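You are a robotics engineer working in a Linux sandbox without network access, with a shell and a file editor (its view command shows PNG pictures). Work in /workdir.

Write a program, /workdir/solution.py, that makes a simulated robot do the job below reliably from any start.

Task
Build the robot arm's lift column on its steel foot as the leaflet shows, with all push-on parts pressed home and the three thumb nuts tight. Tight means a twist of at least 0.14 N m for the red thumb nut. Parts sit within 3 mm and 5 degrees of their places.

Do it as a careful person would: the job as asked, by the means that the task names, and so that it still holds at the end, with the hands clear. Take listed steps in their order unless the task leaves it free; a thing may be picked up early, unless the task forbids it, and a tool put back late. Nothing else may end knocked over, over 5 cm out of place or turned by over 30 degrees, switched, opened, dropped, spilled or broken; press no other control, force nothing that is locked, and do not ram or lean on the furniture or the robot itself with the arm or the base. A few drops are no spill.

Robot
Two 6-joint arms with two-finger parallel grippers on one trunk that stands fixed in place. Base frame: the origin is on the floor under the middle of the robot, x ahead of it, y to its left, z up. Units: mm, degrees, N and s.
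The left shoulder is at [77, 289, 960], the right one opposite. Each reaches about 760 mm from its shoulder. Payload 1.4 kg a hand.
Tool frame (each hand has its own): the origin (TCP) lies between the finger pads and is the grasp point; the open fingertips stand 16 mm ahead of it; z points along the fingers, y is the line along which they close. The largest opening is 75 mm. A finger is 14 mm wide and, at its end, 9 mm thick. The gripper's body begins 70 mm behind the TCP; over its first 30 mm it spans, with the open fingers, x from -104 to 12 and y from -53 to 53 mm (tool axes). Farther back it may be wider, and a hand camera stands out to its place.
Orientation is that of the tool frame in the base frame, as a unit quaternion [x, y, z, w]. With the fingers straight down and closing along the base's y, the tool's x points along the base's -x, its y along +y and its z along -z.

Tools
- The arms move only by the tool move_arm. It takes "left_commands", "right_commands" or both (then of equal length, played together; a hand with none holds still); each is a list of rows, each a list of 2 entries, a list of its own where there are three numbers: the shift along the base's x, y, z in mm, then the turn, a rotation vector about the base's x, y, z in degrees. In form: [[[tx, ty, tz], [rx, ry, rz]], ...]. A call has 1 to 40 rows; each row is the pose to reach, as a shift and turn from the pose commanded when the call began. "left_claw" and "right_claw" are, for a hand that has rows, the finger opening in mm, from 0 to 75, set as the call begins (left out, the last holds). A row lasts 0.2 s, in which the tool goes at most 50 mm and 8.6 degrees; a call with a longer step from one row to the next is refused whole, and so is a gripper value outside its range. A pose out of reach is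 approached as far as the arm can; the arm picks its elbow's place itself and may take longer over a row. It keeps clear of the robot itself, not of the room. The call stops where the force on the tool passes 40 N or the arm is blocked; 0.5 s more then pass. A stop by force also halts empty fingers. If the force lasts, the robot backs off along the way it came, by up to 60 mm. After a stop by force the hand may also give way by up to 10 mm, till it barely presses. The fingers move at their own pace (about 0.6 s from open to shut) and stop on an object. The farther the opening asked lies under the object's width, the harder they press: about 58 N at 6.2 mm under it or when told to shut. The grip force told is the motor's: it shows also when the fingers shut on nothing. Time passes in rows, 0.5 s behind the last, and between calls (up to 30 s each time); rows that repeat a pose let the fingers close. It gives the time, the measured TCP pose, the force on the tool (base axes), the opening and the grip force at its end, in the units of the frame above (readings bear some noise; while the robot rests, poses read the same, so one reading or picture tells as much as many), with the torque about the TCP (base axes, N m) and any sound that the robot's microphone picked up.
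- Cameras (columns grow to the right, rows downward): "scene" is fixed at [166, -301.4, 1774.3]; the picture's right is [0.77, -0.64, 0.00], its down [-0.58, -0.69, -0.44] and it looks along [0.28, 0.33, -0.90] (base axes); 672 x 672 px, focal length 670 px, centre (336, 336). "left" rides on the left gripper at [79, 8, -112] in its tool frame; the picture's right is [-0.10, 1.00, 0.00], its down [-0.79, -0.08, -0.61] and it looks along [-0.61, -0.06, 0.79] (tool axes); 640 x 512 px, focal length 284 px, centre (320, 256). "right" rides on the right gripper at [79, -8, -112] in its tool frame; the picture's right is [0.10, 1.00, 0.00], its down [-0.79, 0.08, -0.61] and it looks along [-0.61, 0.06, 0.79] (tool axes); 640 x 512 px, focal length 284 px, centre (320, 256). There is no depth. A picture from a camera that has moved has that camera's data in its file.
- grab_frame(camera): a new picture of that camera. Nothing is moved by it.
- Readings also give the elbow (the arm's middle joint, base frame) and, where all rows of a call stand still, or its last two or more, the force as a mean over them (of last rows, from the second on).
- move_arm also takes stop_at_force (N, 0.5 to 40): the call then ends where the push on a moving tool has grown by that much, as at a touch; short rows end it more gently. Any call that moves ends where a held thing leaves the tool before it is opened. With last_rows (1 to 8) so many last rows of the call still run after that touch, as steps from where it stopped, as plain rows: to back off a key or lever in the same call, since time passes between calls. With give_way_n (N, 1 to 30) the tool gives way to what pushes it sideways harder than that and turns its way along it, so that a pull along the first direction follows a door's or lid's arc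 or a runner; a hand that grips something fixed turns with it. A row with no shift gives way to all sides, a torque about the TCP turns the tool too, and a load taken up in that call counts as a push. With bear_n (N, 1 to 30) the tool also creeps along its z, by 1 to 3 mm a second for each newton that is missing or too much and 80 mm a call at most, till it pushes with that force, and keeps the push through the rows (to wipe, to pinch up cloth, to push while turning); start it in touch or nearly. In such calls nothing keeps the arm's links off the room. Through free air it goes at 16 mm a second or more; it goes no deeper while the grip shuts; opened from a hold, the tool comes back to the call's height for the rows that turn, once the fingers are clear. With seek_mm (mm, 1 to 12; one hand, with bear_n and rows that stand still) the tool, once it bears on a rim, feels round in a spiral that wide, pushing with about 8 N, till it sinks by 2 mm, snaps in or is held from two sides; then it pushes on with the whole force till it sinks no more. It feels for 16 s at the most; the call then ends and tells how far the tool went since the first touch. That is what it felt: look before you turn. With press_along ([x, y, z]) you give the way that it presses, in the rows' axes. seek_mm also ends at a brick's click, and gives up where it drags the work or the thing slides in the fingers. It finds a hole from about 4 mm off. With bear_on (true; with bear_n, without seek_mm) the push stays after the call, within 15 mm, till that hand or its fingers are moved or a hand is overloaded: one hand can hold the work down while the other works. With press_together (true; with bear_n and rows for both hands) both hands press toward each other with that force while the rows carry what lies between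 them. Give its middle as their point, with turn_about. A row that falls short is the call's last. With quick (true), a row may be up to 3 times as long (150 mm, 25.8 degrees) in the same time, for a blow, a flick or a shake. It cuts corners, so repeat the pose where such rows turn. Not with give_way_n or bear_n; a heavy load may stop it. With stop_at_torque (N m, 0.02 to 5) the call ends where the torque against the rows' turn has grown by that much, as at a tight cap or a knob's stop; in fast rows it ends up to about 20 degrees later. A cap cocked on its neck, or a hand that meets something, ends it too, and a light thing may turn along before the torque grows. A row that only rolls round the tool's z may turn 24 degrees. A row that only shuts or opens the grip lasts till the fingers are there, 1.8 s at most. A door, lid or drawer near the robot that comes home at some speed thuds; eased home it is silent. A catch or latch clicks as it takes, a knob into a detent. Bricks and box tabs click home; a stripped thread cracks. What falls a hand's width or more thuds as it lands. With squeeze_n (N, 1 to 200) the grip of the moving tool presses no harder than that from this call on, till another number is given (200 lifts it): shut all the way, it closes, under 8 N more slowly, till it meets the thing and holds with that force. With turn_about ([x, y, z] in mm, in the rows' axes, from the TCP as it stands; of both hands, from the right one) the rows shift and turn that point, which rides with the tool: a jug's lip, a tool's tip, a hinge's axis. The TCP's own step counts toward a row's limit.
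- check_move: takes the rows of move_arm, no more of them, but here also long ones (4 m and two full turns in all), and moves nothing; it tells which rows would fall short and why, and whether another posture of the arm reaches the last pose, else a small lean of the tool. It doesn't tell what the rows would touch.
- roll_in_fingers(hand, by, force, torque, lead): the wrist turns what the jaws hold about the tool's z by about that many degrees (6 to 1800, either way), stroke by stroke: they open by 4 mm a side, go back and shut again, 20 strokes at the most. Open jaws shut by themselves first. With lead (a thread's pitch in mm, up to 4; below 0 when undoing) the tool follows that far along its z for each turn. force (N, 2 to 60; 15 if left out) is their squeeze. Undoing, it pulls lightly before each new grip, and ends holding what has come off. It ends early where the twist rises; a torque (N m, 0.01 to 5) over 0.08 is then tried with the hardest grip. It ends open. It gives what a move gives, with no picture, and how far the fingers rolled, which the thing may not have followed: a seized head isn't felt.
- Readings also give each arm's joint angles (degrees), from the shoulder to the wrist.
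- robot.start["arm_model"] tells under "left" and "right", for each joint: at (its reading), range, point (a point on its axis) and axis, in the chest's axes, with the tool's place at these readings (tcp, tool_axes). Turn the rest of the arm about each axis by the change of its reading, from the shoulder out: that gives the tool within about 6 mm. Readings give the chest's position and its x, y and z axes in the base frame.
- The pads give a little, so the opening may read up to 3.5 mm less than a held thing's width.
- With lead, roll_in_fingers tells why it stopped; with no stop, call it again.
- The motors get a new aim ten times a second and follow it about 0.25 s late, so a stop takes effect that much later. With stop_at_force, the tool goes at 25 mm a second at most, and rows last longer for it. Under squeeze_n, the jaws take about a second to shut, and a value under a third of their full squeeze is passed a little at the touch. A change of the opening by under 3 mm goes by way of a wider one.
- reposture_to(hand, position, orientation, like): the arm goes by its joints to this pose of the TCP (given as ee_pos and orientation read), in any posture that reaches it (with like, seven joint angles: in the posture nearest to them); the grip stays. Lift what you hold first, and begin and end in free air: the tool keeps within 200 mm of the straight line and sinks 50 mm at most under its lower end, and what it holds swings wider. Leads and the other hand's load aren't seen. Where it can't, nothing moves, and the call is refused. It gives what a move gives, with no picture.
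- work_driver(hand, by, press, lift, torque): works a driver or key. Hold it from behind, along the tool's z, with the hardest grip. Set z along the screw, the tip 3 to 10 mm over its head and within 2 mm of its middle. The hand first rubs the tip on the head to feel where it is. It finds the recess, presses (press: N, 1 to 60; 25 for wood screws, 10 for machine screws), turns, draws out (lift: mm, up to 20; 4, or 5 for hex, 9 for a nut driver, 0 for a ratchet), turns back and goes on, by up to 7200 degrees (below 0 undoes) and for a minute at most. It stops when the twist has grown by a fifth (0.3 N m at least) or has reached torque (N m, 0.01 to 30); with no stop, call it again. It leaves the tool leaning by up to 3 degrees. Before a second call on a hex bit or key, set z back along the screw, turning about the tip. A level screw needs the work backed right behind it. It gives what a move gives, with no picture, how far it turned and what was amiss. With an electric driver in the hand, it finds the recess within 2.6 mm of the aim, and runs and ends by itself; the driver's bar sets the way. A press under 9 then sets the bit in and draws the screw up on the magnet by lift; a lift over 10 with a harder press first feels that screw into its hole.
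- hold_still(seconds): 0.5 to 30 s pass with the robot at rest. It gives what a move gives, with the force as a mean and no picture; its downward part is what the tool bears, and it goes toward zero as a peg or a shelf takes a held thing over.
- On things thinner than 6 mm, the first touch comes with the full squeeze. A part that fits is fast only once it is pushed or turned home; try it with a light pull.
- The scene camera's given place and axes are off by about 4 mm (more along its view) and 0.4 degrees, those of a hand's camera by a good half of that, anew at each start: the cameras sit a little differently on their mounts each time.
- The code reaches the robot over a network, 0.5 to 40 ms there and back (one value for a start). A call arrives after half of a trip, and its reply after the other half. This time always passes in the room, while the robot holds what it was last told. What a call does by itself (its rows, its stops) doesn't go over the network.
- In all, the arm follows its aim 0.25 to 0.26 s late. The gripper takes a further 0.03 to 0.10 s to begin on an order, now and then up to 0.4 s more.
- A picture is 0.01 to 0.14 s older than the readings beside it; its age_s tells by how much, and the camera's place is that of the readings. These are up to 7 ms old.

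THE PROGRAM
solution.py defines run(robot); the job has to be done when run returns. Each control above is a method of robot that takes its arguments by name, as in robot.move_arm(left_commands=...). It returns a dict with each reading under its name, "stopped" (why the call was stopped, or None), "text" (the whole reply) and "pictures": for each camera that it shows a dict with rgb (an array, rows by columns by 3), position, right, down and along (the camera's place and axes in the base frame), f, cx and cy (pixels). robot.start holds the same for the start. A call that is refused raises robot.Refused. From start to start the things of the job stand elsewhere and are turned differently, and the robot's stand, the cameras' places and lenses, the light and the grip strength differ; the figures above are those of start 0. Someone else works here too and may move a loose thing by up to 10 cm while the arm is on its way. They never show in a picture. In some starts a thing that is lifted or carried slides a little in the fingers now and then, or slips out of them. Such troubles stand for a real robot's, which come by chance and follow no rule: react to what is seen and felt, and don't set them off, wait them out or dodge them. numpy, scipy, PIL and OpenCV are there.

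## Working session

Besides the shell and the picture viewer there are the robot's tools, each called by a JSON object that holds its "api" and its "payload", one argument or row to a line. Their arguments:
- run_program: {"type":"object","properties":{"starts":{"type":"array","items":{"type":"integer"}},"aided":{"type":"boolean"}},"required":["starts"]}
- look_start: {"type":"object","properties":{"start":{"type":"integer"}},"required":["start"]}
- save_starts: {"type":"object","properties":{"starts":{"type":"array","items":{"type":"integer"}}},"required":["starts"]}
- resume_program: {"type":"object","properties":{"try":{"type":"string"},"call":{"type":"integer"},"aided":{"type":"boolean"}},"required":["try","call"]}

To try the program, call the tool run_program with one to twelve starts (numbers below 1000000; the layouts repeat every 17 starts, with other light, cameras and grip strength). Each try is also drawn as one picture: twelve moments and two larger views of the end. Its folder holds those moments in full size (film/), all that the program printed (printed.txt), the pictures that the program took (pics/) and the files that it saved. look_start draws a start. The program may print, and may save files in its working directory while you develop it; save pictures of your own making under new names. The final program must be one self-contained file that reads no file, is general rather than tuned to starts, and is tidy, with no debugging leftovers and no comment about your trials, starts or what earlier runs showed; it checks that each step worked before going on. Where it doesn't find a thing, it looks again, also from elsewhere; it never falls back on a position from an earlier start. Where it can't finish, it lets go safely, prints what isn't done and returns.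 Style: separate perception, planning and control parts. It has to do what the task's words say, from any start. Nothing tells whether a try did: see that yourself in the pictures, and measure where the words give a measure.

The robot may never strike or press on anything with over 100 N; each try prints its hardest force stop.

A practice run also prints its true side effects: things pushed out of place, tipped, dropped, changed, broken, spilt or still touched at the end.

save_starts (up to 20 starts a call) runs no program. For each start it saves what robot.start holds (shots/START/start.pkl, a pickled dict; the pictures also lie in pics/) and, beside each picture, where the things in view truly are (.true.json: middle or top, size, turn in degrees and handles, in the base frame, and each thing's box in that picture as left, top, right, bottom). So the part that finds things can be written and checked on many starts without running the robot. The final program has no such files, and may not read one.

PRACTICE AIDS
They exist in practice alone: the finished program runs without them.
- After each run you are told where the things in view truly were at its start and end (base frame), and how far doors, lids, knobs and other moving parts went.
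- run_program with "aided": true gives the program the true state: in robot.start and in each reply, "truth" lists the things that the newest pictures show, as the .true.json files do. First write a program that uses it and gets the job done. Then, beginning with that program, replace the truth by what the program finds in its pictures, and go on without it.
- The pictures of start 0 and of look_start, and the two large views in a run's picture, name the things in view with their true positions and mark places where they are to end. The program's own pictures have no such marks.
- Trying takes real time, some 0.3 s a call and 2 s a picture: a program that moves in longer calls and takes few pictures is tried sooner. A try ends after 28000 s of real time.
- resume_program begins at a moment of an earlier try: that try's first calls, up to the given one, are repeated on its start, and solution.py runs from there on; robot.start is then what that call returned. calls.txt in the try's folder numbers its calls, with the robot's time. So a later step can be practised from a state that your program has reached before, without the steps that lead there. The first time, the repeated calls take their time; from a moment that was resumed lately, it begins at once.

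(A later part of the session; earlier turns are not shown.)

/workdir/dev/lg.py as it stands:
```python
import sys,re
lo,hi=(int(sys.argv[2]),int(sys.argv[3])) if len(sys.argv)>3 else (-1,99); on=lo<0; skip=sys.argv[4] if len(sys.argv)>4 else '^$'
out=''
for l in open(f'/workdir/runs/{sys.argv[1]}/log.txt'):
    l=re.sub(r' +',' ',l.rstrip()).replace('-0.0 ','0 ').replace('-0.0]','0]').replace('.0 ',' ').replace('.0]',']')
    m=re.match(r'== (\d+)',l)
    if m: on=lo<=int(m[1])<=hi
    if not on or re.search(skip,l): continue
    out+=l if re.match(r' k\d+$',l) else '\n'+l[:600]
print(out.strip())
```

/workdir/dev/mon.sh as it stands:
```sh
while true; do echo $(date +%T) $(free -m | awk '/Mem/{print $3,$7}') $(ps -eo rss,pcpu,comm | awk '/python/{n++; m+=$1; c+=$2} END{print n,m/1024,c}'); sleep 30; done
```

```bash
cd /workdir/dev; python lg.py 026_start60 16 16 | cut -c1-260; python lg.py 026_start59 15 15 | cut -c1-260
```

```text
== 16 thumb nut (58, 0, 185) call 66 t 115.7 cpu 39
 plan True left merit 27.3 tilt 0 grip (0,0,3) 21.4 drop 0 stroke 156 heading 43.6 t 115.7
 pick fit 0.86 [0.1 -0.1 -0.1 -0.1 -0.1 0] k7
 hold [0.3 0 -0.4 0 -0.2 0]
 shut c73 F [-1 -0.3 0.6] w 20.0
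 vantage 0.21 3
 anchor (0.78,0.88) [-0.4 -0.3 0] [0.5 -0.1 -2] held 0.74 [1.1 -0.3 1.7 0 -0.4 0] slid 0.75 [1.1 -0.3 1.7 0 -0.4 0] k8
 off [0.5 0.7 9.8 0 -0.4 0] truth ()
 anchor (0.83,0.87) [-1 -1.4 0] [0.6 -0.2 -2.6] held 0.83 [1.2 -0.2 1.3 0 -0.2 0] slid 0.81 [1.2 -0.2 1.3 0.1 -0.2 0] k9
 off [-0.7 -0.3 0.5 -0.1 0.4 0] truth ()
 3:5.1 [0.1 -1] 5.8 ; swing -156 z 2.8 [0.1 1.7 2.4] [0.5 -1 6.8] 0.03 20.0
 swing -156 z 13.3 [-0.3 -0.8 -4.2] [-1.1 4.3 -11.5] 0.06 20.0
 pull 5.2 9.1
 swing -156 z 4.3 [0.7 -3.5 1.5] [4.4 -4.4 5.2] 0 20.0
 swing 0 z 4.9 [0.3 -1.1 0.4] [4.6 -1.9 1.4] -0.02 29.9
 swing -156 z 4.4 [0 -6.9 0.1] [-2.7 -0.7 3.8] 0.08 20.2
 swing 0 z 4.5 [0 -1.4 -0.3] [4.3 -0.9 1.2] -0.04 30.4
 swing -156 z 4 [-0.8 -6.7 -0.6] [2.6 -4.8 3.4] 0.05 20.4
 swing 0 z 4.1 [0.6 -1.4 -0.7] [3.3 -1.7 1.3] -0.01 30.4
 swing -156 z 3.6 [-0.8 -6.8 -2] [0.7 -2.8 0.5] 0.04 20.6
 swing 0 z 3.6 [0.7 -0.4 -0.2] [3.3 -1.5 -0.2] -0.03 30.5
 swing -156 z 3.1 [-0.8 -7.6 -0.3] [0.5 -4.7 4.9] 0.01 19.8
 swing 0 z 3.2 [0.6 -0.5 -0.7] [3.2 -1.9 0] -0.02 30.2
 swing -156 z 2.7 [-1.3 -7.6 -0.8] [0.4 -3.6 4.7] 0.07 20.2
 swing 0 z 2.8 [-0.3 -1 -0.4] [3.8 -2.8 0.7] -0.04 30.7
 swing -156 z 2.3 [-1.8 -7.6 -1.5] [-4.3 -1.5 2] 0.08 20.0
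 swing 0 z 2.3 [-0.2 -2.5 -0.1] [-3.4 0.1 -0.9] -0.02 30.2
 swing -156 z 1.8 [-0.7 -6.3 -0.8] [-2 -1.8 3] 0.01 20.6
 swing 0 z 1.9 [1.8 -1.2 -0.6] [0.9 -0.4 0.3] -0.01 31.0
 swing -156 z 1.4 [-1.6 -8.3 -0.9] [0.4 -5.2 5.7] 0.05 20.2
 swing 0 z 1.5 [0.2 -0.3 -0.2] [-2.4 1.2 -1.4] -0.04 30.2
 swing -156 z 1 [-2 -8.5 -0.7] [-0.4 -6.5 4.4] 0.06 20.4
 swing 0 z 1 [0.5 -1.4 -0.7] [3.3 -1.2 0.8] -0.03 30.2
 swing -156 z 0.5 [-2.2 -7.5 -1.3] [-3 1.3 -0.5] 0.05 21.0
 swing 0 z 0.5 [0 -1.5 -0.3] [2.8 -1.3 0.4] -0.07 30.0
 swing -156 z 0 [-1.4 -6.9 -0.8] [0.9 -4.9 5.8] 0.02 20.6
 swing 0 z 0.5 [0.4 -0.8 -0.6] [-1.4 -0.9 0.3] -0.02 30.5
 swing -156 z 0 [-2.7 -8.7 -1.5] [-2 -2.7 4.3] 0.01 19.9
 swing 0 z 0.5 [0.6 -0.8 -0.2] [2.7 -2.2 -0.3] -0.01 30.1
 swing -156 z 0 [-2.4 -8.1 -1] [-1.8 -3.5 6.4] 0.05 21.0
 swing 0 z 0.5 [0.8 -1.2 -1.7] [2.2 -1.3 1.7] -0.06 29.8
 swing -32 z 0 [3.6 -6 -0.8] [1.4 -1.4 2.1] -0.05 21.1 (left hand): the torque grew by the amount asked; th
 swing 0 z 0.5 [-0.2 -0.1 -0.4] [3 -2 1.3] -0.07 31.0
 swing -156 z 0 [-3.6 -8.6 -1] [-1.7 -4.8 4.8] 0.08 20.0
 swing 0 z 0.5 [-13.6 -6.5 3.2] [0.6 -6.5 3.2] -0.15 30.0
 swing -156 z 0 [2.9 6.4 0.1] [3.4 0.1 0.5] 0.02 0.00
 swing 0 z 0.5 [-11.5 -5 2.5] [-0.4 -5.9 0.3] -0.14 30.0
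 swing -156 z 0 [0.3 3 -0.7] [1.3 -1 1.1] 0 0.00
 swing 0 z 0.5 [-10 -4.5 1.3] [-0.3 -3.1 -0.6] -0.11 29.6
 swing -156 z 0 [1 2.4 -0.9] [3.2 -2.5 0.5] 0.01 0.10
 swing 0 z 0.5 [-8.6 -3.6 1] [-2.5 -3.5 -4.6] -0.16 30.3
 swing -156 z 0 [0 2.5 0.6] [-0.9 0.7 -1.1] 0.07 0.90
ERR Failure("it doesn't get tight") run:2265>fit_part:2123>run:1839>work_on:1907>finish:2029 t 340.9
== 15 thumb nut (0, 58, 185) call 70 t 123.2 cpu 39
 plan True left merit 24.9 tilt 32 grip (0,0,3) 21.4 drop 0 stroke 120 heading 30.8 t 123.2
 pick fit 0.97 [-1.2 -0.8 -0.5 0 0.1 0] k8
 hold [0.2 0 -0.8 0 0.1 0]
 shut c76 F [0.4 -0.1 -0.1] w 20.2
 vantage 0.11 2
 anchor (0.65,0.83) [0.8 1.4 1.2] [0.6 -0.4 0.4] held 0.78 [1.9 0.5 -0.2 0.1 0.5 0] slid 0.77 [2.2 0.6 -0.3 0.1 0.6 0] k9
 off [4.2 1.8 10.2 0.3 1.5 0] truth ()
 anchor (0.58,0.84) [0.8 1.1 1.8] [0.6 -0.6 0.2] held 0.80 [2.3 0.2 -0.3 0 0.4 0] slid 0.79 [2.7 0.4 -0.5 0.1 0.4 0] k10
 off [1.1 -1.4 1.9 -0.2 -0.6 0] truth ()
 anchor (0.58,0.84) [0.6 1.1 1.4] [0.8 -0.5 0.3] held 0.75 [2.1 -0.2 -0.4 0 0.6 0] slid 0.75 [2.3 -0.1 -0.5 0 0.6 0] k11
 off [-0.8 0.2 -1 0.1 0.5 0] truth ()
 3:5.7 [0.6 0.2] 5.8 ; swing -120 z 2.8 [0 -2.3 2.7] [-6.6 1.4 -1.4] 0.06 20.0
 swing -120 z 13.3 [0.6 -0.3 -4.7] [-3.6 0.5 -8.3] -0.02 20.0
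 pull 5.5 8.6
 swing -120 z 4.3 [0.5 -1.5 2.2] [4.6 0.1 3.9] -0.04 20.0
 swing 0 z 5.1 [0.1 -1.4 0.2] [-5.6 4 -2.4] -0.05 30.0
 swing -120 z 4.6 [0.8 -0.2 -0.2] [-6 1.6 -3.6] 0.06 21.0
 swing 0 z 4.8 [0.2 -1 0.5] [-4.5 4.7 -1.7] -0.06 30.2
 swing -120 z 4.3 [0.5 -0.5 -0.5] [-5.7 1.4 0.4] 0.06 21.1
 swing 0 z 4.5 [-1.1 -0.5 0.4] [-5.5 3.7 -1.9] -0.02 29.6
 swing -120 z 4 [1.2 0.2 -0.4] [-5.8 1.5 -3.4] 0.1 20.5
 swing 0 z 4.1 [-0.2 -1.9 0.7] [-5.2 4 -1.9] -0.07 30.2
 swing -120 z 3.6 [0.8 0 -0.1] [0.3 -0.2 -3] 0.08 21.3
 swing 0 z 3.8 [-0.4 -1.4 1.4] [3.4 -3.8 1.3] 0.06 30.4
 swing -120 z 3.3 [0.9 -0.4 1.1] [3.2 0.7 3.3] 0.06 20.9
 swing 0 z 3.5 [-0.5 -1.2 1] [-4.1 3.6 -1.6] -0.04 29.8
 swing -120 z 3 [0.9 0.1 -0.5] [0.6 0.3 -1.7] 0.03 20.7
 swing 0 z 3.1 [-0.5 -0.9 0.1] [-5.1 5.4 -1.9] -0.03 30.2
 swing -120 z 2.6 [1 -0.2 -0.4] [-5.8 1.4 -3.3] 0.07 20.9
 swing 0 z 2.8 [0.1 -1.4 0] [-5.4 3.9 -2.3] -0.05 30.0
 swing -120 z 2.3 [1.1 -0.1 -0.7] [-6.5 1.4 -3.1] 0.04 20.8
 swing 0 z 2.5 [0.2 -1.2 0] [-4.4 4.5 -0.9] -0.03 30.1
 swing -120 z 2 [1.1 0 -0.4] [-5.9 1.2 -5.4] 0.03 20.6
 swing 0 z 2.1 [0.7 -0.3 1.7] [-4.4 4 -2.3] -0.05 30.2
 swing -120 z 1.6 [0.5 -1.6 1.1] [-5.7 1.5 -0.8] 0.07 21.0
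 swing 0 z 1.8 [-0.5 -0.6 1.3] [-4.6 3.8 -1.4] -0.1 29.7
 swing -120 z 1.3 [0.5 -0.8 0.8] [-7.7 1.4 -4.1] 0.07 21.3
 swing 0 z 1.5 [1.2 -1.1 0.1] [-4.3 4 -1] -0.05 30.4
 swing -120 z 1 [1.3 -0.4 -0.4] [-5.9 1.7 -1.8] 0.08 20.7
 swing 0 z 1.1 [-0.7 -1.3 1.1] [-4.4 3.6 -3.5] -0.03 30.9
 swing -120 z 0.6 [0.9 -0.1 0.9] [-0.2 0.3 -2.7] 0.06 20.6
 swing 0 z 0.8 [0 -1.6 1.8] [-4.7 3.5 -2.2] -0.08 30.7
 swing -120 z 0.3 [0.4 -1 1] [-4.9 2.7 -0.9] 0.05 21.2
 swing 0 z 0.5 [0.2 -0.2 2.3] [-1.6 0.4 -0.6] -0.01 30.3
 swing -120 z 0 [0.5 -0.4 0.2] [-6.1 3.3 0.2] 0.08 20.2
 swing 0 z 0.5 [-0.4 -1.3 1.4] [-3.9 3.4 -2.1] -0.05 30.2
 swing -120 z 0 [1.1 -0.6 1.5] [-6.2 1.1 -4.4] 0.1 20.5
 swing 0 z 0.5 [1.3 -1.9 0.3] [-4.4 3.4 -1.9] -0.04 30.5
 swing -120 z 0 [1.4 -0.1 -0.4] [-7.2 1.6 -4.9] 0.07 21.2
 swing 0 z 0.5 [0.3 -1.6 1.1] [-4 4.3 -2.3] -0.06 31.0
 swing -28 z 0 [-0.6 -0.3 -0.2] [-2.8 2.9 -2] 0.03 20.6 (left hand): the torque grew by the amount asked; th
 swing 0 z 0.5 [0.2 -1.4 1.1] [-3.1 2.9 -0.7] 0 30.4
 swing -3 z 0 [-0.1 -0.7 0.2] [-3.4 3.6 -0.7] -0.09 20.8 (left hand): the torque grew by the amount asked; the
 anchor (0.49,0.83) [1 -0.2 1.7] [-0.8 -0.9 -0.3] k12
 on column -0.30 [-0.4 -1.3 0.6 0.3 1.7 0] 0.78 1.00 199
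 seen at 0.56 0.88 truth ()
```

```bash
pkill -f mon.sh; cd /workdir; wc -l src/*; ls dev runs | head -120
```

```text
    17 src/00_head.py
   200 src/10_geometry.py
   129 src/20_robot.py
   153 src/30_kit.py
   198 src/40_view.py
   253 src/43_find.py
    33 src/48_bench.py
    61 src/49_sight.py
   131 src/50_terrain.py
   142 src/55_grasps.py
    54 src/58_vantage.py
   206 src/70_arm.py
    60 src/75_hands.py
   137 src/80_survey.py
   230 src/85_insertion.py
   100 src/88_fitter.py
    21 src/90_job.py
  2125 total
dev:
__pycache__
armfit.py
base0.py
build.py
cal2.py
calib.py
cfg.json
devkit.py
dims.py
dims2.py
dry.py
dry_more.py
ed.py
eng.py
exp1.py
exp10.py
exp11.py
exp12.py
exp2.py
exp3.py
exp4.py
exp5.py
exp6.py
exp7.py
exp8.py
exp9.py
fing.py
fing2.py
footfit.py
footposes.pkl
gripm.py
init_foot.py
kin0.py
kin1.py
kv.py
lg.py
lib.py
load12.py
load6.py
mon.sh
mont.py
parts0.py
parts1.py
show_leaf.py
t0.py
t1.py
t10.py
t11.py
t12.py
t13.py
t14.py
t15.py
t16.py
t17.py
t18.py
t19.py
t2.py
t20.py
t21.py
t22.py
t23.py
t24.py
t25.py
t26.py
t27.py
t3.py
t30.py
t4.py
t5.py
t6.py
t7.py
t8.py
t9.py

runs:
002_start0
003_start1
003_start13
003_start4
004_start15
004_start3
005_start0
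005_start4
006_start0
006_start11
006_start2
006_start3
006_start5
006_start9
007_start10
007_start5
008_start10
008_start5
009_start10
010_start10
011_start0
011_start10
011_start5
012_start17
012_start18
012_start20
012_start22
012_start26
012_start28
012_start29
012_start32
013_start34
013_start35
013_start37
013_start39
013_start43
014_start44
014_start46
015_start10
016_start0
016_start2
017_start0
018_start0
019_start0
```

```bash
cd /workdir; cat src/00_head* src/10_geometry* src/20_robot* src/30_kit*
```

```text
"""Builds the lift column on its steel foot, in the order of the leaflet.

The file has six parts: geometry, models (of the robot and of the kit), perception, planning,
control, and the job that ties them together. Units are mm, degrees and N; poses are 4 x 4
matrices in the robot's base frame unless a comment says otherwise.
"""
from collections import namedtuple
from contextlib import suppress
from dataclasses import dataclass, field
from functools import cached_property, lru_cache
from itertools import product

import cv2
import numpy as np
from scipy.optimize import linear_sum_assignment
from scipy.spatial import ConvexHull
from scipy.spatial.transform import Rotation
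# ======================================================================================
# Geometry
# ======================================================================================

def turn(vector):
    """Rotation matrix of a rotation vector in degrees."""
    return Rotation.from_rotvec(np.radians(vector)).as_matrix()


def turn_vector(R):
    return np.degrees(Rotation.from_matrix(R).as_rotvec())


def pose(place=(0, 0, 0), R=np.eye(3)):
    place, R = np.asarray(place, float), np.asarray(R, float)
    T = np.zeros(np.broadcast_shapes(place.shape[:-1], R.shape[:-2]) + (4, 4))
    T[..., :3, :3], T[..., :3, 3], T[..., 3, 3] = R, place, 1
    return T


def hinge(axis, angle, place=(0, 0, 0)):
    """Pose turned by angle (or by an array of angles) about axis 0, 1 or 2."""
    a = np.radians(angle)
    R = np.zeros(np.shape(a) + (3, 3))
    i, j = (axis + 1) % 3, (axis + 2) % 3
    R[..., axis, axis] = 1
    R[..., i, i] = R[..., j, j] = np.cos(a)
    R[..., j, i], R[..., i, j] = np.sin(a), -np.sin(a)
    return pose(place, R)


def inv(T):
    R = np.swapaxes(T[..., :3, :3], -1, -2)
    return pose(-(R @ T[..., :3, 3:])[..., 0], R)


def apply(T, points):
    """Points (n, 3) moved by one pose or by a stack of poses."""
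    return np.asarray(points) @ np.swapaxes(T[..., :3, :3], -1, -2) + T[..., None, :3, 3]


def nudge(T, step):
    """T shifted and turned along its own axes by a 6-vector."""
    step = np.asarray(step, float)
    return T @ pose(step[..., :3], turn(step[..., 3:]))


def gap(A, B):
    """The 6-vector that nudges A onto B."""
    D = inv(A) @ B
    return np.r_[D[:3, 3], turn_vector(D[:3, :3])]


def raised(T, height):
    return pose(np.multiply.outer(height, [0, 0, 1])) @ T


def yaw_of(T):
    return np.degrees(np.arctan2(T[1, 0], T[0, 0]))


def lean_of(T):
    return np.degrees(np.arccos(np.clip(T[2, 2], -1, 1)))


def wrap(angle, period=360):
    return (angle + period / 2) % period - period / 2


def line(A, B, step=10.0, step_turn=3.0):
    """Poses on the straight way from A (left out) to B."""
    d = gap(A, B)
    n = int(max(np.linalg.norm(d[:3]) / step, np.linalg.norm(d[3:]) / step_turn)) + 1
    return nudge(A, np.arange(1, n + 1)[:, None] / n * d)


def tool_at(place, heading, tilt):
    """Tool pose with level jaws; heading is the way it looks, tilt its lean from straight down."""
    return hinge(2, heading, place) @ hinge(1, 180 - np.asarray(tilt, float))


def box(x0, x1, y0, y1, z0, z1):
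    return np.array([[x0, y0], [x1, y0], [x1, y1], [x0, y1]], float), z0, z1


def ring_points(radius, z, n=12, centre=(0, 0)):
    a = (np.arange(n) + 0.5) * 2 * np.pi / n
    return np.c_[centre[0] + radius * np.cos(a), centre[1] + radius * np.sin(a), np.full(n, z)]


def grid(*axes):
    return np.stack(np.meshgrid(*axes, indexing="ij"), -1).reshape(-1, len(axes)).astype(float)


def skin(corners, step):
    """Points about step apart all over the convex hull of the corners."""
    corners = np.asarray(corners, float)
    points = []
    for face in corners[ConvexHull(corners).simplices]:
        n = int(2 * np.linalg.norm(face - np.roll(face, 1, 0), axis=1).max() / step) + 1
        share = grid(np.arange(n + 1), np.arange(n + 1)) / n
        share = share[share.sum(1) < 1.0001]
        points.append(face[0] + share @ (face[1:] - face[0]))
    points = np.vstack(points)
    return np.vstack([corners, points[np.unique(np.round(points / step), axis=0, return_index=True)[1]]])


class Shape:
    """A solid of upright cylinders (x, y, r, z0, z1), upright convex prisms (outline, z0, z1) and
    convex hulls, with the edges that a picture shows of it. rings (x, y, r, z) and lines (a, b)
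    are further edges, such as the rims of holes."""

    def __init__(self, cylinders=(), prisms=(), hulls=(), rings=(), lines=(), step=1.5):
        self.cylinders = np.array(cylinders, float).reshape(-1, 5)
        solids = [np.array([[*p, z] for p in o for z in (z0, z1)]) for o, z0, z1 in prisms] + list(hulls)
        faces = [np.unique(ConvexHull(s).equations.round(6), axis=0) for s in solids]
        self.planes = np.tile([0, 0, 0, -1e3], (len(faces), max(map(len, faces), default=1), 1))
        for planes, face in zip(self.planes, faces):
            planes[:len(face)] = face
        self.pieces = solids + [np.vstack([ring_points(r, z, 16, (x, y)) for z in ends])
                                for x, y, r, *ends in self.cylinders]
        edges = [np.zeros((0, 9))]

        def add_line(a, b, outward):
            a, b = np.array(a, float), np.array(b, float)
            length = np.linalg.norm(b - a)
            n = int(np.clip(length / step, 1, 24))
            share = (np.arange(n)[:, None] + 0.5) / n
            edges.append(np.c_[a + share * (b - a), np.tile([*(b - a) / length, *outward], (n, 1))])

        def add_circle(x, y, r, z, side):
            unit = ring_points(1, 0, int(np.clip(6.3 * r / step, 10, 48)))
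            outward = unit * abs(side) + [0, 0, -side if side else 1]
            edges.append(np.c_[[x, y, z] + r * unit, np.cross([0, 0, 1], unit), outward])

        for outline, z0, z1 in prisms:
            along = np.roll(outline, -1, 0) - outline
            out = along[:, ::-1] * [1, -1] / np.linalg.norm(along, axis=1)[:, None]
            for k, corner in enumerate(outline):
                add_line([*corner, z1], [*(corner + along[k]), z1], [*out[k], -1])
                add_line([*corner, z0], [*(corner + along[k]), z0], [*out[k], 1])
                add_line([*corner, z0], [*corner, z1], [*(out[k] + out[k - 1]), 0])
        for x, y, r, z0, z1 in self.cylinders:
            add_circle(x, y, r, z1, 1)
            add_circle(x, y, r, z0, -1)
        for ring in rings:
            add_circle(*ring, 0)
        for a, b in lines:
            add_line(a, b, (0, 0, 0))
        edges = np.vstack(edges)
        edges = edges[~self.holds(edges[:, :3] + 0.3 * edges[:, 6:])]
        self.points, self.tangents = edges[:, :3], edges[:, 3:6]
        flanks = []
        for x, y, r, z0, z1 in self.cylinders:
            n = int(np.clip((z1 - z0) / step, 1, 20))
            flanks += [(x, y, r, z0 + (k + 0.5) / n * (z1 - z0), side) for k in range(n) for side in (-1, 1)]
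        self.flanks = np.array(flanks).reshape(-1, 5)

    @cached_property
    def surface(self):
        return np.vstack([skin(piece, 6.0) for piece in self.pieces])

    @cached_property
    def ball(self):
        """The middle and the radius of a ball round it."""
        corners = np.vstack(self.pieces)
        middle = (corners.min(0) + corners.max(0)) / 2
        return middle, np.linalg.norm(corners - middle, axis=1).max() + 2

    def holds(self, points):
        c, z = self.cylinders, points[:, 2:]
        radial = np.linalg.norm(points[:, None, :2] - c[:, :2], axis=2)
        in_cylinder = (radial < c[:, 2] - 0.05) & (z > c[:, 3] + 0.05) & (z < c[:, 4] - 0.05)
        depth = np.einsum("mkj,nj->nmk", self.planes[..., :3], points) + self.planes[..., 3]
        return in_cylinder.any(1) | (depth < -0.05).all(2).any(1)

    def edges(self, eye):
        """Edge points and their tangents, with the flanks of the cylinders as seen from eye."""
        centre, r, z, side = self.flanks[:, :2], *self.flanks[:, 2:].T
        d = eye[:2] - centre
        a = np.arctan2(d[:, 1], d[:, 0]) + side * np.arccos(r / np.maximum(np.hypot(*d.T), r))
        flank = np.c_[centre + r[:, None] * np.c_[np.cos(a), np.sin(a)], z]
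        return np.vstack([self.points, flank]), np.vstack([self.tangents, np.tile([0, 0, 1.0], (len(z), 1))])

    def hides(self, eye, points, grow=-0.12):
        """Which points the solid, grown by so much, hides from eye."""
        rays, c = points - eye, self.cylinders
        with np.errstate(divide="ignore", invalid="ignore"):
            offset = eye[:2] - c[:, :2]
            a, b = (rays[:, :2] ** 2).sum(1)[:, None], rays[:, :2] @ offset.T
            root = np.sqrt(b * b - a * ((offset ** 2).sum(1) - (c[:, 2] + grow) ** 2))
            low, high = (c[:, 3] - grow - eye[2]) / rays[:, 2:], (c[:, 4] + grow - eye[2]) / rays[:, 2:]
            enter = np.maximum((-b - root) / a, np.minimum(low, high)).clip(0)
            leave = np.minimum((-b + root) / a, np.maximum(low, high)).clip(None, 1)
            hidden = (enter < leave).any(1)
            slope = np.einsum("mkj,nj->nmk", self.planes[..., :3], rays) + 1e-12
            cross = (grow - self.planes[..., 3] - self.planes[..., :3] @ eye) / slope
            enter = np.where(slope < 0, cross, 0).max(2).clip(0)
            leave = np.where(slope > 0, cross, 1).min(2).clip(None, 1)
        return hidden | (enter < leave).any(1)
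# ======================================================================================
# Models: the robot
# ======================================================================================

SIDES = {"left": 1, "right": -1}
JOINT_RANGE = np.array([[-120, 120], [-60, 118], [2, 175], [-88, 88], [-75, 75], [-118, 118]], float)
UPPER_ARM, FOREARM, WRIST = 264.0, (245.0, 60.0), 74.0
FLANGE = np.array([-44, 0, -166.3])
LONGEST_STRETCH = 513.0
OPEN = 75.0
JOINT_GIVE = np.array([0, 0.03, 0.02, 0.62, 0.85, 0])
JOINT_SOFTNESS = np.array([0.2, 0.16, 0.22, 3.4, 3.2, 4.5])
BASE_PLAY = 0.12
PLATFORM_EDGE, PLATFORM_TOP = 152, 880
PLATFORM = Shape([(65, y, 62, 0, 1010) for y in (-300, 300)], [box(-100, PLATFORM_EDGE, -452, 452, 0, PLATFORM_TOP)])
PLATFORM_ZONE = Shape(PLATFORM.cylinders, [box(-100, PLATFORM_EDGE + 8, -452, 452, 0, PLATFORM_TOP + 8)])


def shoulder(side):
    return np.array([60, 300 * side, 959.9])


def link_poses(side, q):
    """Poses of forearm, wrist and tool for joint angles q (..., 6)."""
    q = np.moveaxis(np.asarray(q, float), -1, 0)
    forearm = hinge(2, q[0], shoulder(side)) @ hinge(1, q[1], (20, 0, 0)) @ hinge(1, q[2] - 90, (0, 0, UPPER_ARM))
    wrist = forearm @ hinge(1, q[3] - 90, (FOREARM[0], 0, FOREARM[1]))
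    return forearm, wrist, wrist @ hinge(0, q[4], (0, 0, -WRIST)) @ hinge(2, q[5]) @ hinge(1, 180, FLANGE)


def forward(side, q):
    return link_poses(side, q)[2]


def inverse(side, T):
    """Joint angles for tool poses T, and the slack left to the nearest limit (below 0: no reach)."""
    centre = T[..., :3, 3] + T[..., :3, :3] @ FLANGE - shoulder(side)
    azimuth = np.degrees(np.arctan2(centre[..., 1], centre[..., 0]))
    R = (hinge(2, -azimuth) @ T)[..., :3, :3]
    pitch = np.degrees(np.arctan2(R[..., 0, 2], -R[..., 2, 2]))
    R = hinge(1, pitch)[..., :3, :3] @ R
    yaw = np.degrees(np.arcsin(np.clip(R[..., 1, 2], -1, 1)))
    roll = np.degrees(np.arctan2(-R[..., 0, 1], -R[..., 0, 0]))
    out = np.hypot(centre[..., 0], centre[..., 1]) - WRIST * np.sin(np.radians(pitch)) - 20
    up = centre[..., 2] + WRIST * np.cos(np.radians(pitch))
    stretch, lower = np.hypot(out, up), np.hypot(*FOREARM)

    def corner(a, b, c):
        return np.degrees(np.arccos(np.clip((a * a + b * b - c * c) / (2 * a * b), -1, 1)))

    lift = np.degrees(np.arctan2(out, up)) - corner(UPPER_ARM, stretch, lower)
    elbow = 180 - corner(UPPER_ARM, lower, stretch) + np.degrees(np.arctan2(FOREARM[1], FOREARM[0]))
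    q = np.stack([azimuth, lift, elbow, 180 - pitch - lift - elbow, yaw, roll], -1)
    slack = np.minimum(q - JOINT_RANGE[:, 0], JOINT_RANGE[:, 1] - q).min(-1)
    return q, np.minimum(slack, LONGEST_STRETCH - stretch)


def overdrive(side, q, force):
    """How far each joint's aim has to lie beyond q for the tool to push with this force."""
    places = forward(side, q + np.eye(7, 6) * 0.01)[:, :3, 3]
    return (places[:6] - places[6]) @ force / 1000 / np.radians(0.01) * JOINT_SOFTNESS


def sag(side, q):
    """How far the links' own weight bends each joint beyond its motor, in degrees."""
    forearm, wrist, tool = link_poses(side, np.asarray(q)[..., None, :] + np.eye(7, 6) * 0.01)
    masses = ((0.8, tool, (-32, 0, -105)), (0.45, wrist, (25, 0, -55)), (1.8, forearm, (78, 0, 28)))
    energy = sum(9.81e-3 * mass * (link[..., 2, :] @ [*centre, 1]) for mass, link, centre in masses)
    return (energy[..., 6:] - energy[..., :6]) / np.radians(0.01) * JOINT_GIVE


# A finger is a blade: rows of (z, x of its back edge, x of its front edge, thickness), tool frame.
BLADE = [(16, -6.4, 5.6, 3.0), (-7, -25, 6, 6.7), (-11, -29, 6, 7.4), (-25, -45, 6.3, 12.7),
         (-38, -75, 6.6, 18), (-45, -104, 7, 22), (-56, -104, 12, 22)]
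PALM = grid((-104, 12), (-42, 42), (-90, -56))
PALM_CLEARANCE = np.array([(x, side * y, z) for x, y in ((10, 30), (-22, 52), (-68, 52), (-103, 33))
                           for side in (-1, 1) for z in (-100, -56)])


def finger_hulls(opening, pieces=tuple(zip(BLADE, BLADE[1:])), least=0):
    return [np.array([(x, side * (opening / 2 + y), z) for z, back, front, thick in rows
                      for x in (back, front) for y in (0, max(thick, least))])
            for side in (-1, 1) for rows in pieces]


def drum(axis, radius, start, end, centre=(0, 0, 0)):
    ends = np.vstack([ring_points(radius, start), ring_points(radius, end)])
    return np.roll(ends, axis + 1, axis=1) + centre


def camera_hulls(side):
    bar = np.vstack([grid([x], y + np.array([-4, 4]), (-124, -116)) for x, y in ((0, 0), (80, 8 * side))])
    return [bar, grid((72, 100), 8 * side + np.array([-14, 14]), (-138, -110))]


@lru_cache(128)
def hand_shape(opening, side=0):
    """The hand with the outline of its fingers as edges; given a side, with its camera too."""
    lines = []
    for sign in (-1, 1):
        back = [(4.5, 0.1, 16), (-6.4, 0.2, 16), (-25.3, 0.6, -7), (-45, 2.6, -25)]
        front = [(5.6, 3, 15), (6, 7.4, -11.3), (6.4, 14.7, -29.8), (7, 22.3, -49.6)]
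        for chain in [back, front] + [[(5.6, 0.7, 16), (5.6, 1.3, 16)]] * 3:
            chain = [(x, sign * (opening / 2 + y), z) for x, y, z in chain]
            lines += zip(chain, chain[1:])
    return Shape(hulls=finger_hulls(opening) + [PALM, HAND_MOTOR] + camera_hulls(side) * abs(side), lines=lines)


@lru_cache(128)
def hand_points(side, opening):
    """Points all over the space that the hand and its camera take up, tool frame."""
    hulls = finger_hulls(opening, [BLADE], 8) + [PALM_CLEARANCE, HAND_MOTOR] + camera_hulls(side)
    return np.vstack([skin(hull, 5.0) for hull in hulls])


HAND_MOTOR = drum(2, 31, -170, -90, (-44, 0, 0))
WRIST_POINTS = np.vstack([skin(drum(0, 33, -35, 88, (0, 0, -WRIST)), 11), skin(drum(1, 35, -42, 42), 11),
                          skin(grid((0, 88), (-33, 33), (-WRIST, 0)), 11)])
FOREARM_POINTS = skin(drum(0, 38, 0, FOREARM[0], (0, 0, FOREARM[1])), 12)


def arm_points(side, q, hand):
    """Points all over an arm at postures q, given those of its hand."""
    forearm, wrist, tool = link_poses(side, q)
    return np.concatenate([apply(tool, hand), apply(wrist, WRIST_POINTS), apply(forearm, FOREARM_POINTS)], -2)


# An arm's errors: six joint offsets, a nudge of its base and a nudge of its camera.
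ARM_ERROR_SPREAD = np.array([1, 0.7, 0.7, 2, 2, 2] + [8, 4, 2.5, 0.4, 0.7, 0.01] + [0.5, 0.5, 1, 0.15, 0.15, 0.15])
# ======================================================================================
# Models: the kit. A part's frame stands on its lowest point; the foot's has the motor's axis
# as z and looks along y at the rear rod.
# ======================================================================================

TABLE = 742.0
RODS = [(-58, 0), (58, 0), (0, 58)]
FRONT = (0, -52)


def frame(x, y, inner, z0, z1, centre=(0, 0)):
    """The four walls of a pocket."""
    (u, v), (a, b) = centre, inner
    return [box(u - x, u - a, v - y, v + y, z0, z1), box(u + a, u + x, v - y, v + y, z0, z1),
            box(u - x, u + x, v + b, v + y, z0, z1), box(u - x, u + x, v - y, v - b, z0, z1)]


def tee(height):
    return [box(-76.3, 76.3, -18.2, 18.2, 0, height), box(-18.2, 18.2, 18.2, 76.3, 0, height)]


def octagon(a, c, z0, z1):
    return np.array([[a, -c], [a, c], [c, a], [-c, a], [-a, c], [-a, -c], [-c, -a], [c, -a]], float), z0, z1


FOOT = Shape(
    cylinders=[(x, y, *piece) for x, y in RODS for piece in ((12, 8, 75), (4.8, 75, 174.5), (2.65, 174.5, 192))],
    prisms=[box(-84.9, 84.9, -70, 79.9, 7.1, 7.2), *frame(24.8, 24.8, (21.35, 21.35), 8, 19.1)[:3],
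            box(-24.8, -9.2, -24.8, -21.35, 8, 19.1), box(9.2, 24.8, -24.8, -21.35, 8, 19.1),
            box(-13, 13, -60.6, -43.4, 8, 53), box(-8.2, 8.2, -58.8, -55.3, 53, 61.3),
            box(-8.2, 8.2, -48.7, -45.2, 53, 61.3)], step=2.0)

# A grip: the point of the part that the finger tips come down to, the headings that the hand may
# have there (None: any), the part's width between the pads, and how far it may swivel there.
Grip = namedtuple("Grip", "point headings width drawback swivel", defaults=[0, 0.5])


@dataclass(eq=False)
class Kind:
    """A kind of part. spots: points of it by their colour. symmetry: in how many turns it looks the
    same (0: it is round). seats: where it is to end, in the foot's frame. gates: the heights above
    its seat at which it may meet a rim. drops: heights from which it may be left to slide home.
    lean and rest: how far it may lean, and how high it rests, before it is taken."""
    name: str
    shape: Shape
    spots: dict
    symmetry: int
    grips: list
    seats: list
    gates: tuple
    joint: str = "slides"
    drops: tuple = (0,)
    lean: float = 0.3
    rest: float = 0

    @property
    def entry(self):
        return self.gates[0]

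    @cached_property
    def halo(self):
        """Points on the table just round it."""
        ways = ring_points(1, 0, 16)
        corners = np.vstack(self.shape.pieces) * [1, 1, 0]
        return corners[(ways @ corners.T).argmax(1)] + ways * (5 + self.radius / 15)

    @cached_property
    def height(self):
        return np.vstack(self.shape.pieces)[:, 2].max()

    @cached_property
    def radius(self):
        return np.linalg.norm(np.vstack(self.shape.pieces)[:, :2], axis=1).max()


def disc(name, radius, height, holes, spots, grip_heights, seats, gates, hub=(0, 0), **more):
    """A round part, which may stand on a hub (radius, height)."""
    cylinders = [(0, 0, radius, hub[1], height)] + [(0, 0, hub[0], 0, hub[1])] * (hub[1] > 0)
    shape = Shape(cylinders, rings=[(0, 0, r, height) for r in holes])
    grips = [Grip((0, 0, z), None, 2 * radius, k) for k, z in enumerate(grip_heights)]
    return Kind(name, shape, spots, 0, grips, seats, gates, **more)


def tee_grips(z, drawback=0):
    return [Grip((x * share, y * share, z), (0, 180) if x else (90, 270), 36.3, drawback + k)
            for k, share in enumerate((0.65, 1)) for x, y in RODS]


def on_rods(z):
    return [(x, y, z) for x, y in RODS[::-1]]


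MOTOR = Kind(
    "stepper motor",
    Shape([(0, 0, 10.5, 38, 39.7), (0, 0, 2.3, 39.7, 60)], [octagon(21, 16.8, 0, 38), box(-8, 8, -28, -21, 1.5, 7.5)],
          rings=[(x, y, 1.5, 38) for x, y in product((-15.5, 15.5), repeat=2)]),
    {"not green": np.vstack([ring_points(16, 38), ring_points(20.5, 19)]), "grey": ring_points(15, 38)}, 1,
    [Grip((0, y, z), (90, 270), 42, (z - 24 - y / 2) / 8) for y in (0, -7, -14) for z in (24, 29)]
    + [Grip((0, 0, 42), range(254, 287, 4), 4.6, 8, 4)], [(0, 0, 8)], (11,), drops=(0, 6))
SWITCH = Kind(
    "limit switch",
    Shape([(0, 0, 1.9, 21, 26)], [box(-12, 12, -7.6, 7.6, 8.6, 9.6), box(-9.7, 9.7, -3.4, 3.4, 9.6, 21)]),
    {"red": grid((-11, -5, 5, 11), (-6.3, 6.3), [9.6]), "black": grid((-7.5, -5, 5, 7.5), [0], (16, 20))}, 2,
    [Grip((0, 0, 12.5), (90, 270), 19.4, 1), Grip((0, 0, 12.5), (0, 180), 6.9)], [(*FRONT, 56)], (6,), "clicks")
COUPLER = disc("shaft coupler", 9.35, 25, [5], {"blue": np.vstack([ring_points(7.4, 25), ring_points(5, 8)])},
               (10, 16), [(0, 0, 56)], (12,), joint="clicks")
SPINDLE = Kind(
    "spindle", Shape([(0, 0, 4, 0, 18), (0, 0, 10.8, 18, 22), (0, 0, 4.9, 22, 35), (0, 0, 3.75, 35, 139)]),
    {"brass": ring_points(8, 22)}, 0, [Grip((0, 0, 95), None, 8)], [(0, 0, 69)], (12,), "clicks", lean=2, rest=4)
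STOP = disc("bump stop", 13.9, 15.5, [5.2], {"black": np.vstack([ring_points(10, 15.5), ring_points(13.5, 8)])},
            (2.5, 7), on_rods(75), (117, 100), drops=(0, 15, 30, 45, 60, 75))
CARRIAGE = Kind(
    "carriage",
    Shape(prisms=tee(17.5) + [box(-15.1, 15.1, -61.6, -18.2, 0, 7.7), *frame(15.1, 9.6, (12.1, 6.7), 7.7, 17.5, FRONT)],
          rings=[(x, y, 9.5, 17.5) for x, y in RODS] + [(0, 0, 5, 17.5)], step=2.5),
    {"orange": np.r_[grid((-72, -40, -20, 20, 40, 72), (-12, 12), [17]), grid((-12, 12), (-50, -30, 30, 45, 72), [8])]},
    1, [Grip((0, -50, 2.5), (90, 270), 30), *tee_grips(3, 1)], [(0, 0, 91)], (118, 13), drops=(0, 10, 25, 45))
BUSH = Kind(
    "rod bearing",
    Shape([(0, 0, 9.2, 0, 16.5), (0, 0, 15, 16.5, 19.3), (0, 0, 9.3, 19.3, 35.5)], rings=[(0, 0, 5.3, 35.5)]),
    {"not green": ring_points(12.3, 19.3), "grey": ring_points(7.4, 35.5)}, 0,
    [Grip((0, 0, 24), None, 18.6), Grip((0, 0, 29), None, 18.6, 1)], on_rods(93), (99, 82, 16))
SERVO = Kind(
    "servo", Shape([(0, 0, 2.4, 26, 31.7)], [box(-11.4, 11.4, -6, 6, 0, 26)]),
    {"blue": grid((-9.5, -6, 6, 9.5), (-4, 4), [26])}, 2,
    [Grip((0, 0, 13), (90, 270), 23), Grip((0, 0, 13), (0, 180), 12)], [(*FRONT, 99)], (10,), "clicks")
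PINION = disc("pinion", 11.7, 14, [], {"yellow": np.vstack([ring_points(9, 14), ring_points(4, 14, 4)])},
              [4], [(*FRONT, 126)], (5,), hub=(5, 5.7), joint="clicks", lean=8)
PLATE = Kind(
    "top plate",
    Shape([(0, 0, 14.8, 10, 14)], tee(10), rings=[(x, y, 3, 10) for x, y in RODS] + [(0, 0, 12.6, 14)], step=2.5),
    {"white": np.r_[grid((-72, -45, -25, 25, 45, 72), (-12, 12), [10]), grid((-12, 12), (30, 45, 72), [10])]}, 1,
    tee_grips(2), [(0, 0, 175)], (33, 17))
BEARING = disc("ball bearing", 11.5, 8, [9.6, 6.3, 4.2], {"red": ring_points(8, 8), "not red": ring_points(4.3, 8)},
               [2], [(0, 0, 185)], (23,), drops=(0, 3))
NUT = disc("thumb nut", 10.7, 12, [2.7], {"red": np.vstack([ring_points(9, 12, 6), ring_points(4.7, 12)])},
           [3], on_rods(185), (7,), hub=(6.5, 3), joint="screws")
WHEEL = disc("hand wheel", 14.5, 20, [], {"purple": np.vstack([ring_points(11, 20), ring_points(4, 20, 4)])},
             [8], [(0, 0, 196)], (12,), hub=(8.4, 9), joint="clicks")

ORDER = [MOTOR, SWITCH, COUPLER, SPINDLE, STOP, CARRIAGE, BUSH, SERVO, PINION, PLATE, BEARING, NUT, WHEEL]

STAND = Kind("foot", FOOT, {"grey": grid((-75, -35, 35, 75), (-62, -30, 35, 72), [7])}, 1, [], [], ())
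SPINDLE_SWAY = Shape([(0, 0, 8, 0, 142)])
THREAD_LENGTH, THREAD_PITCH = 5.3, 1.0
CUP = Shape([(0, 0, 10.5, 4, 21)], [box(-22, 22, -28, 28, 0, 4)])
MOTOR_PLUG = grid((-5, 0, 5), (-26, -24), [7.5])
LEAFLET_WIDTH = 420
LEAFLET = Shape(prisms=[box(k * 6, 200, -225, 225, 0, k * 10.4 + 14) for k in range(25)])

# The space that is kept clear of until it has been looked at.
UNSEEN = Shape(prisms=[box(150, 570, -400, 790, 0, 200), box(150, 570, -790, -400, 0, 240), box(570, 930, -790, 790, 0, 290)])
LOW_THINGS = Shape(prisms=[box(150, 930, -790, 790, 0, 55)])
```

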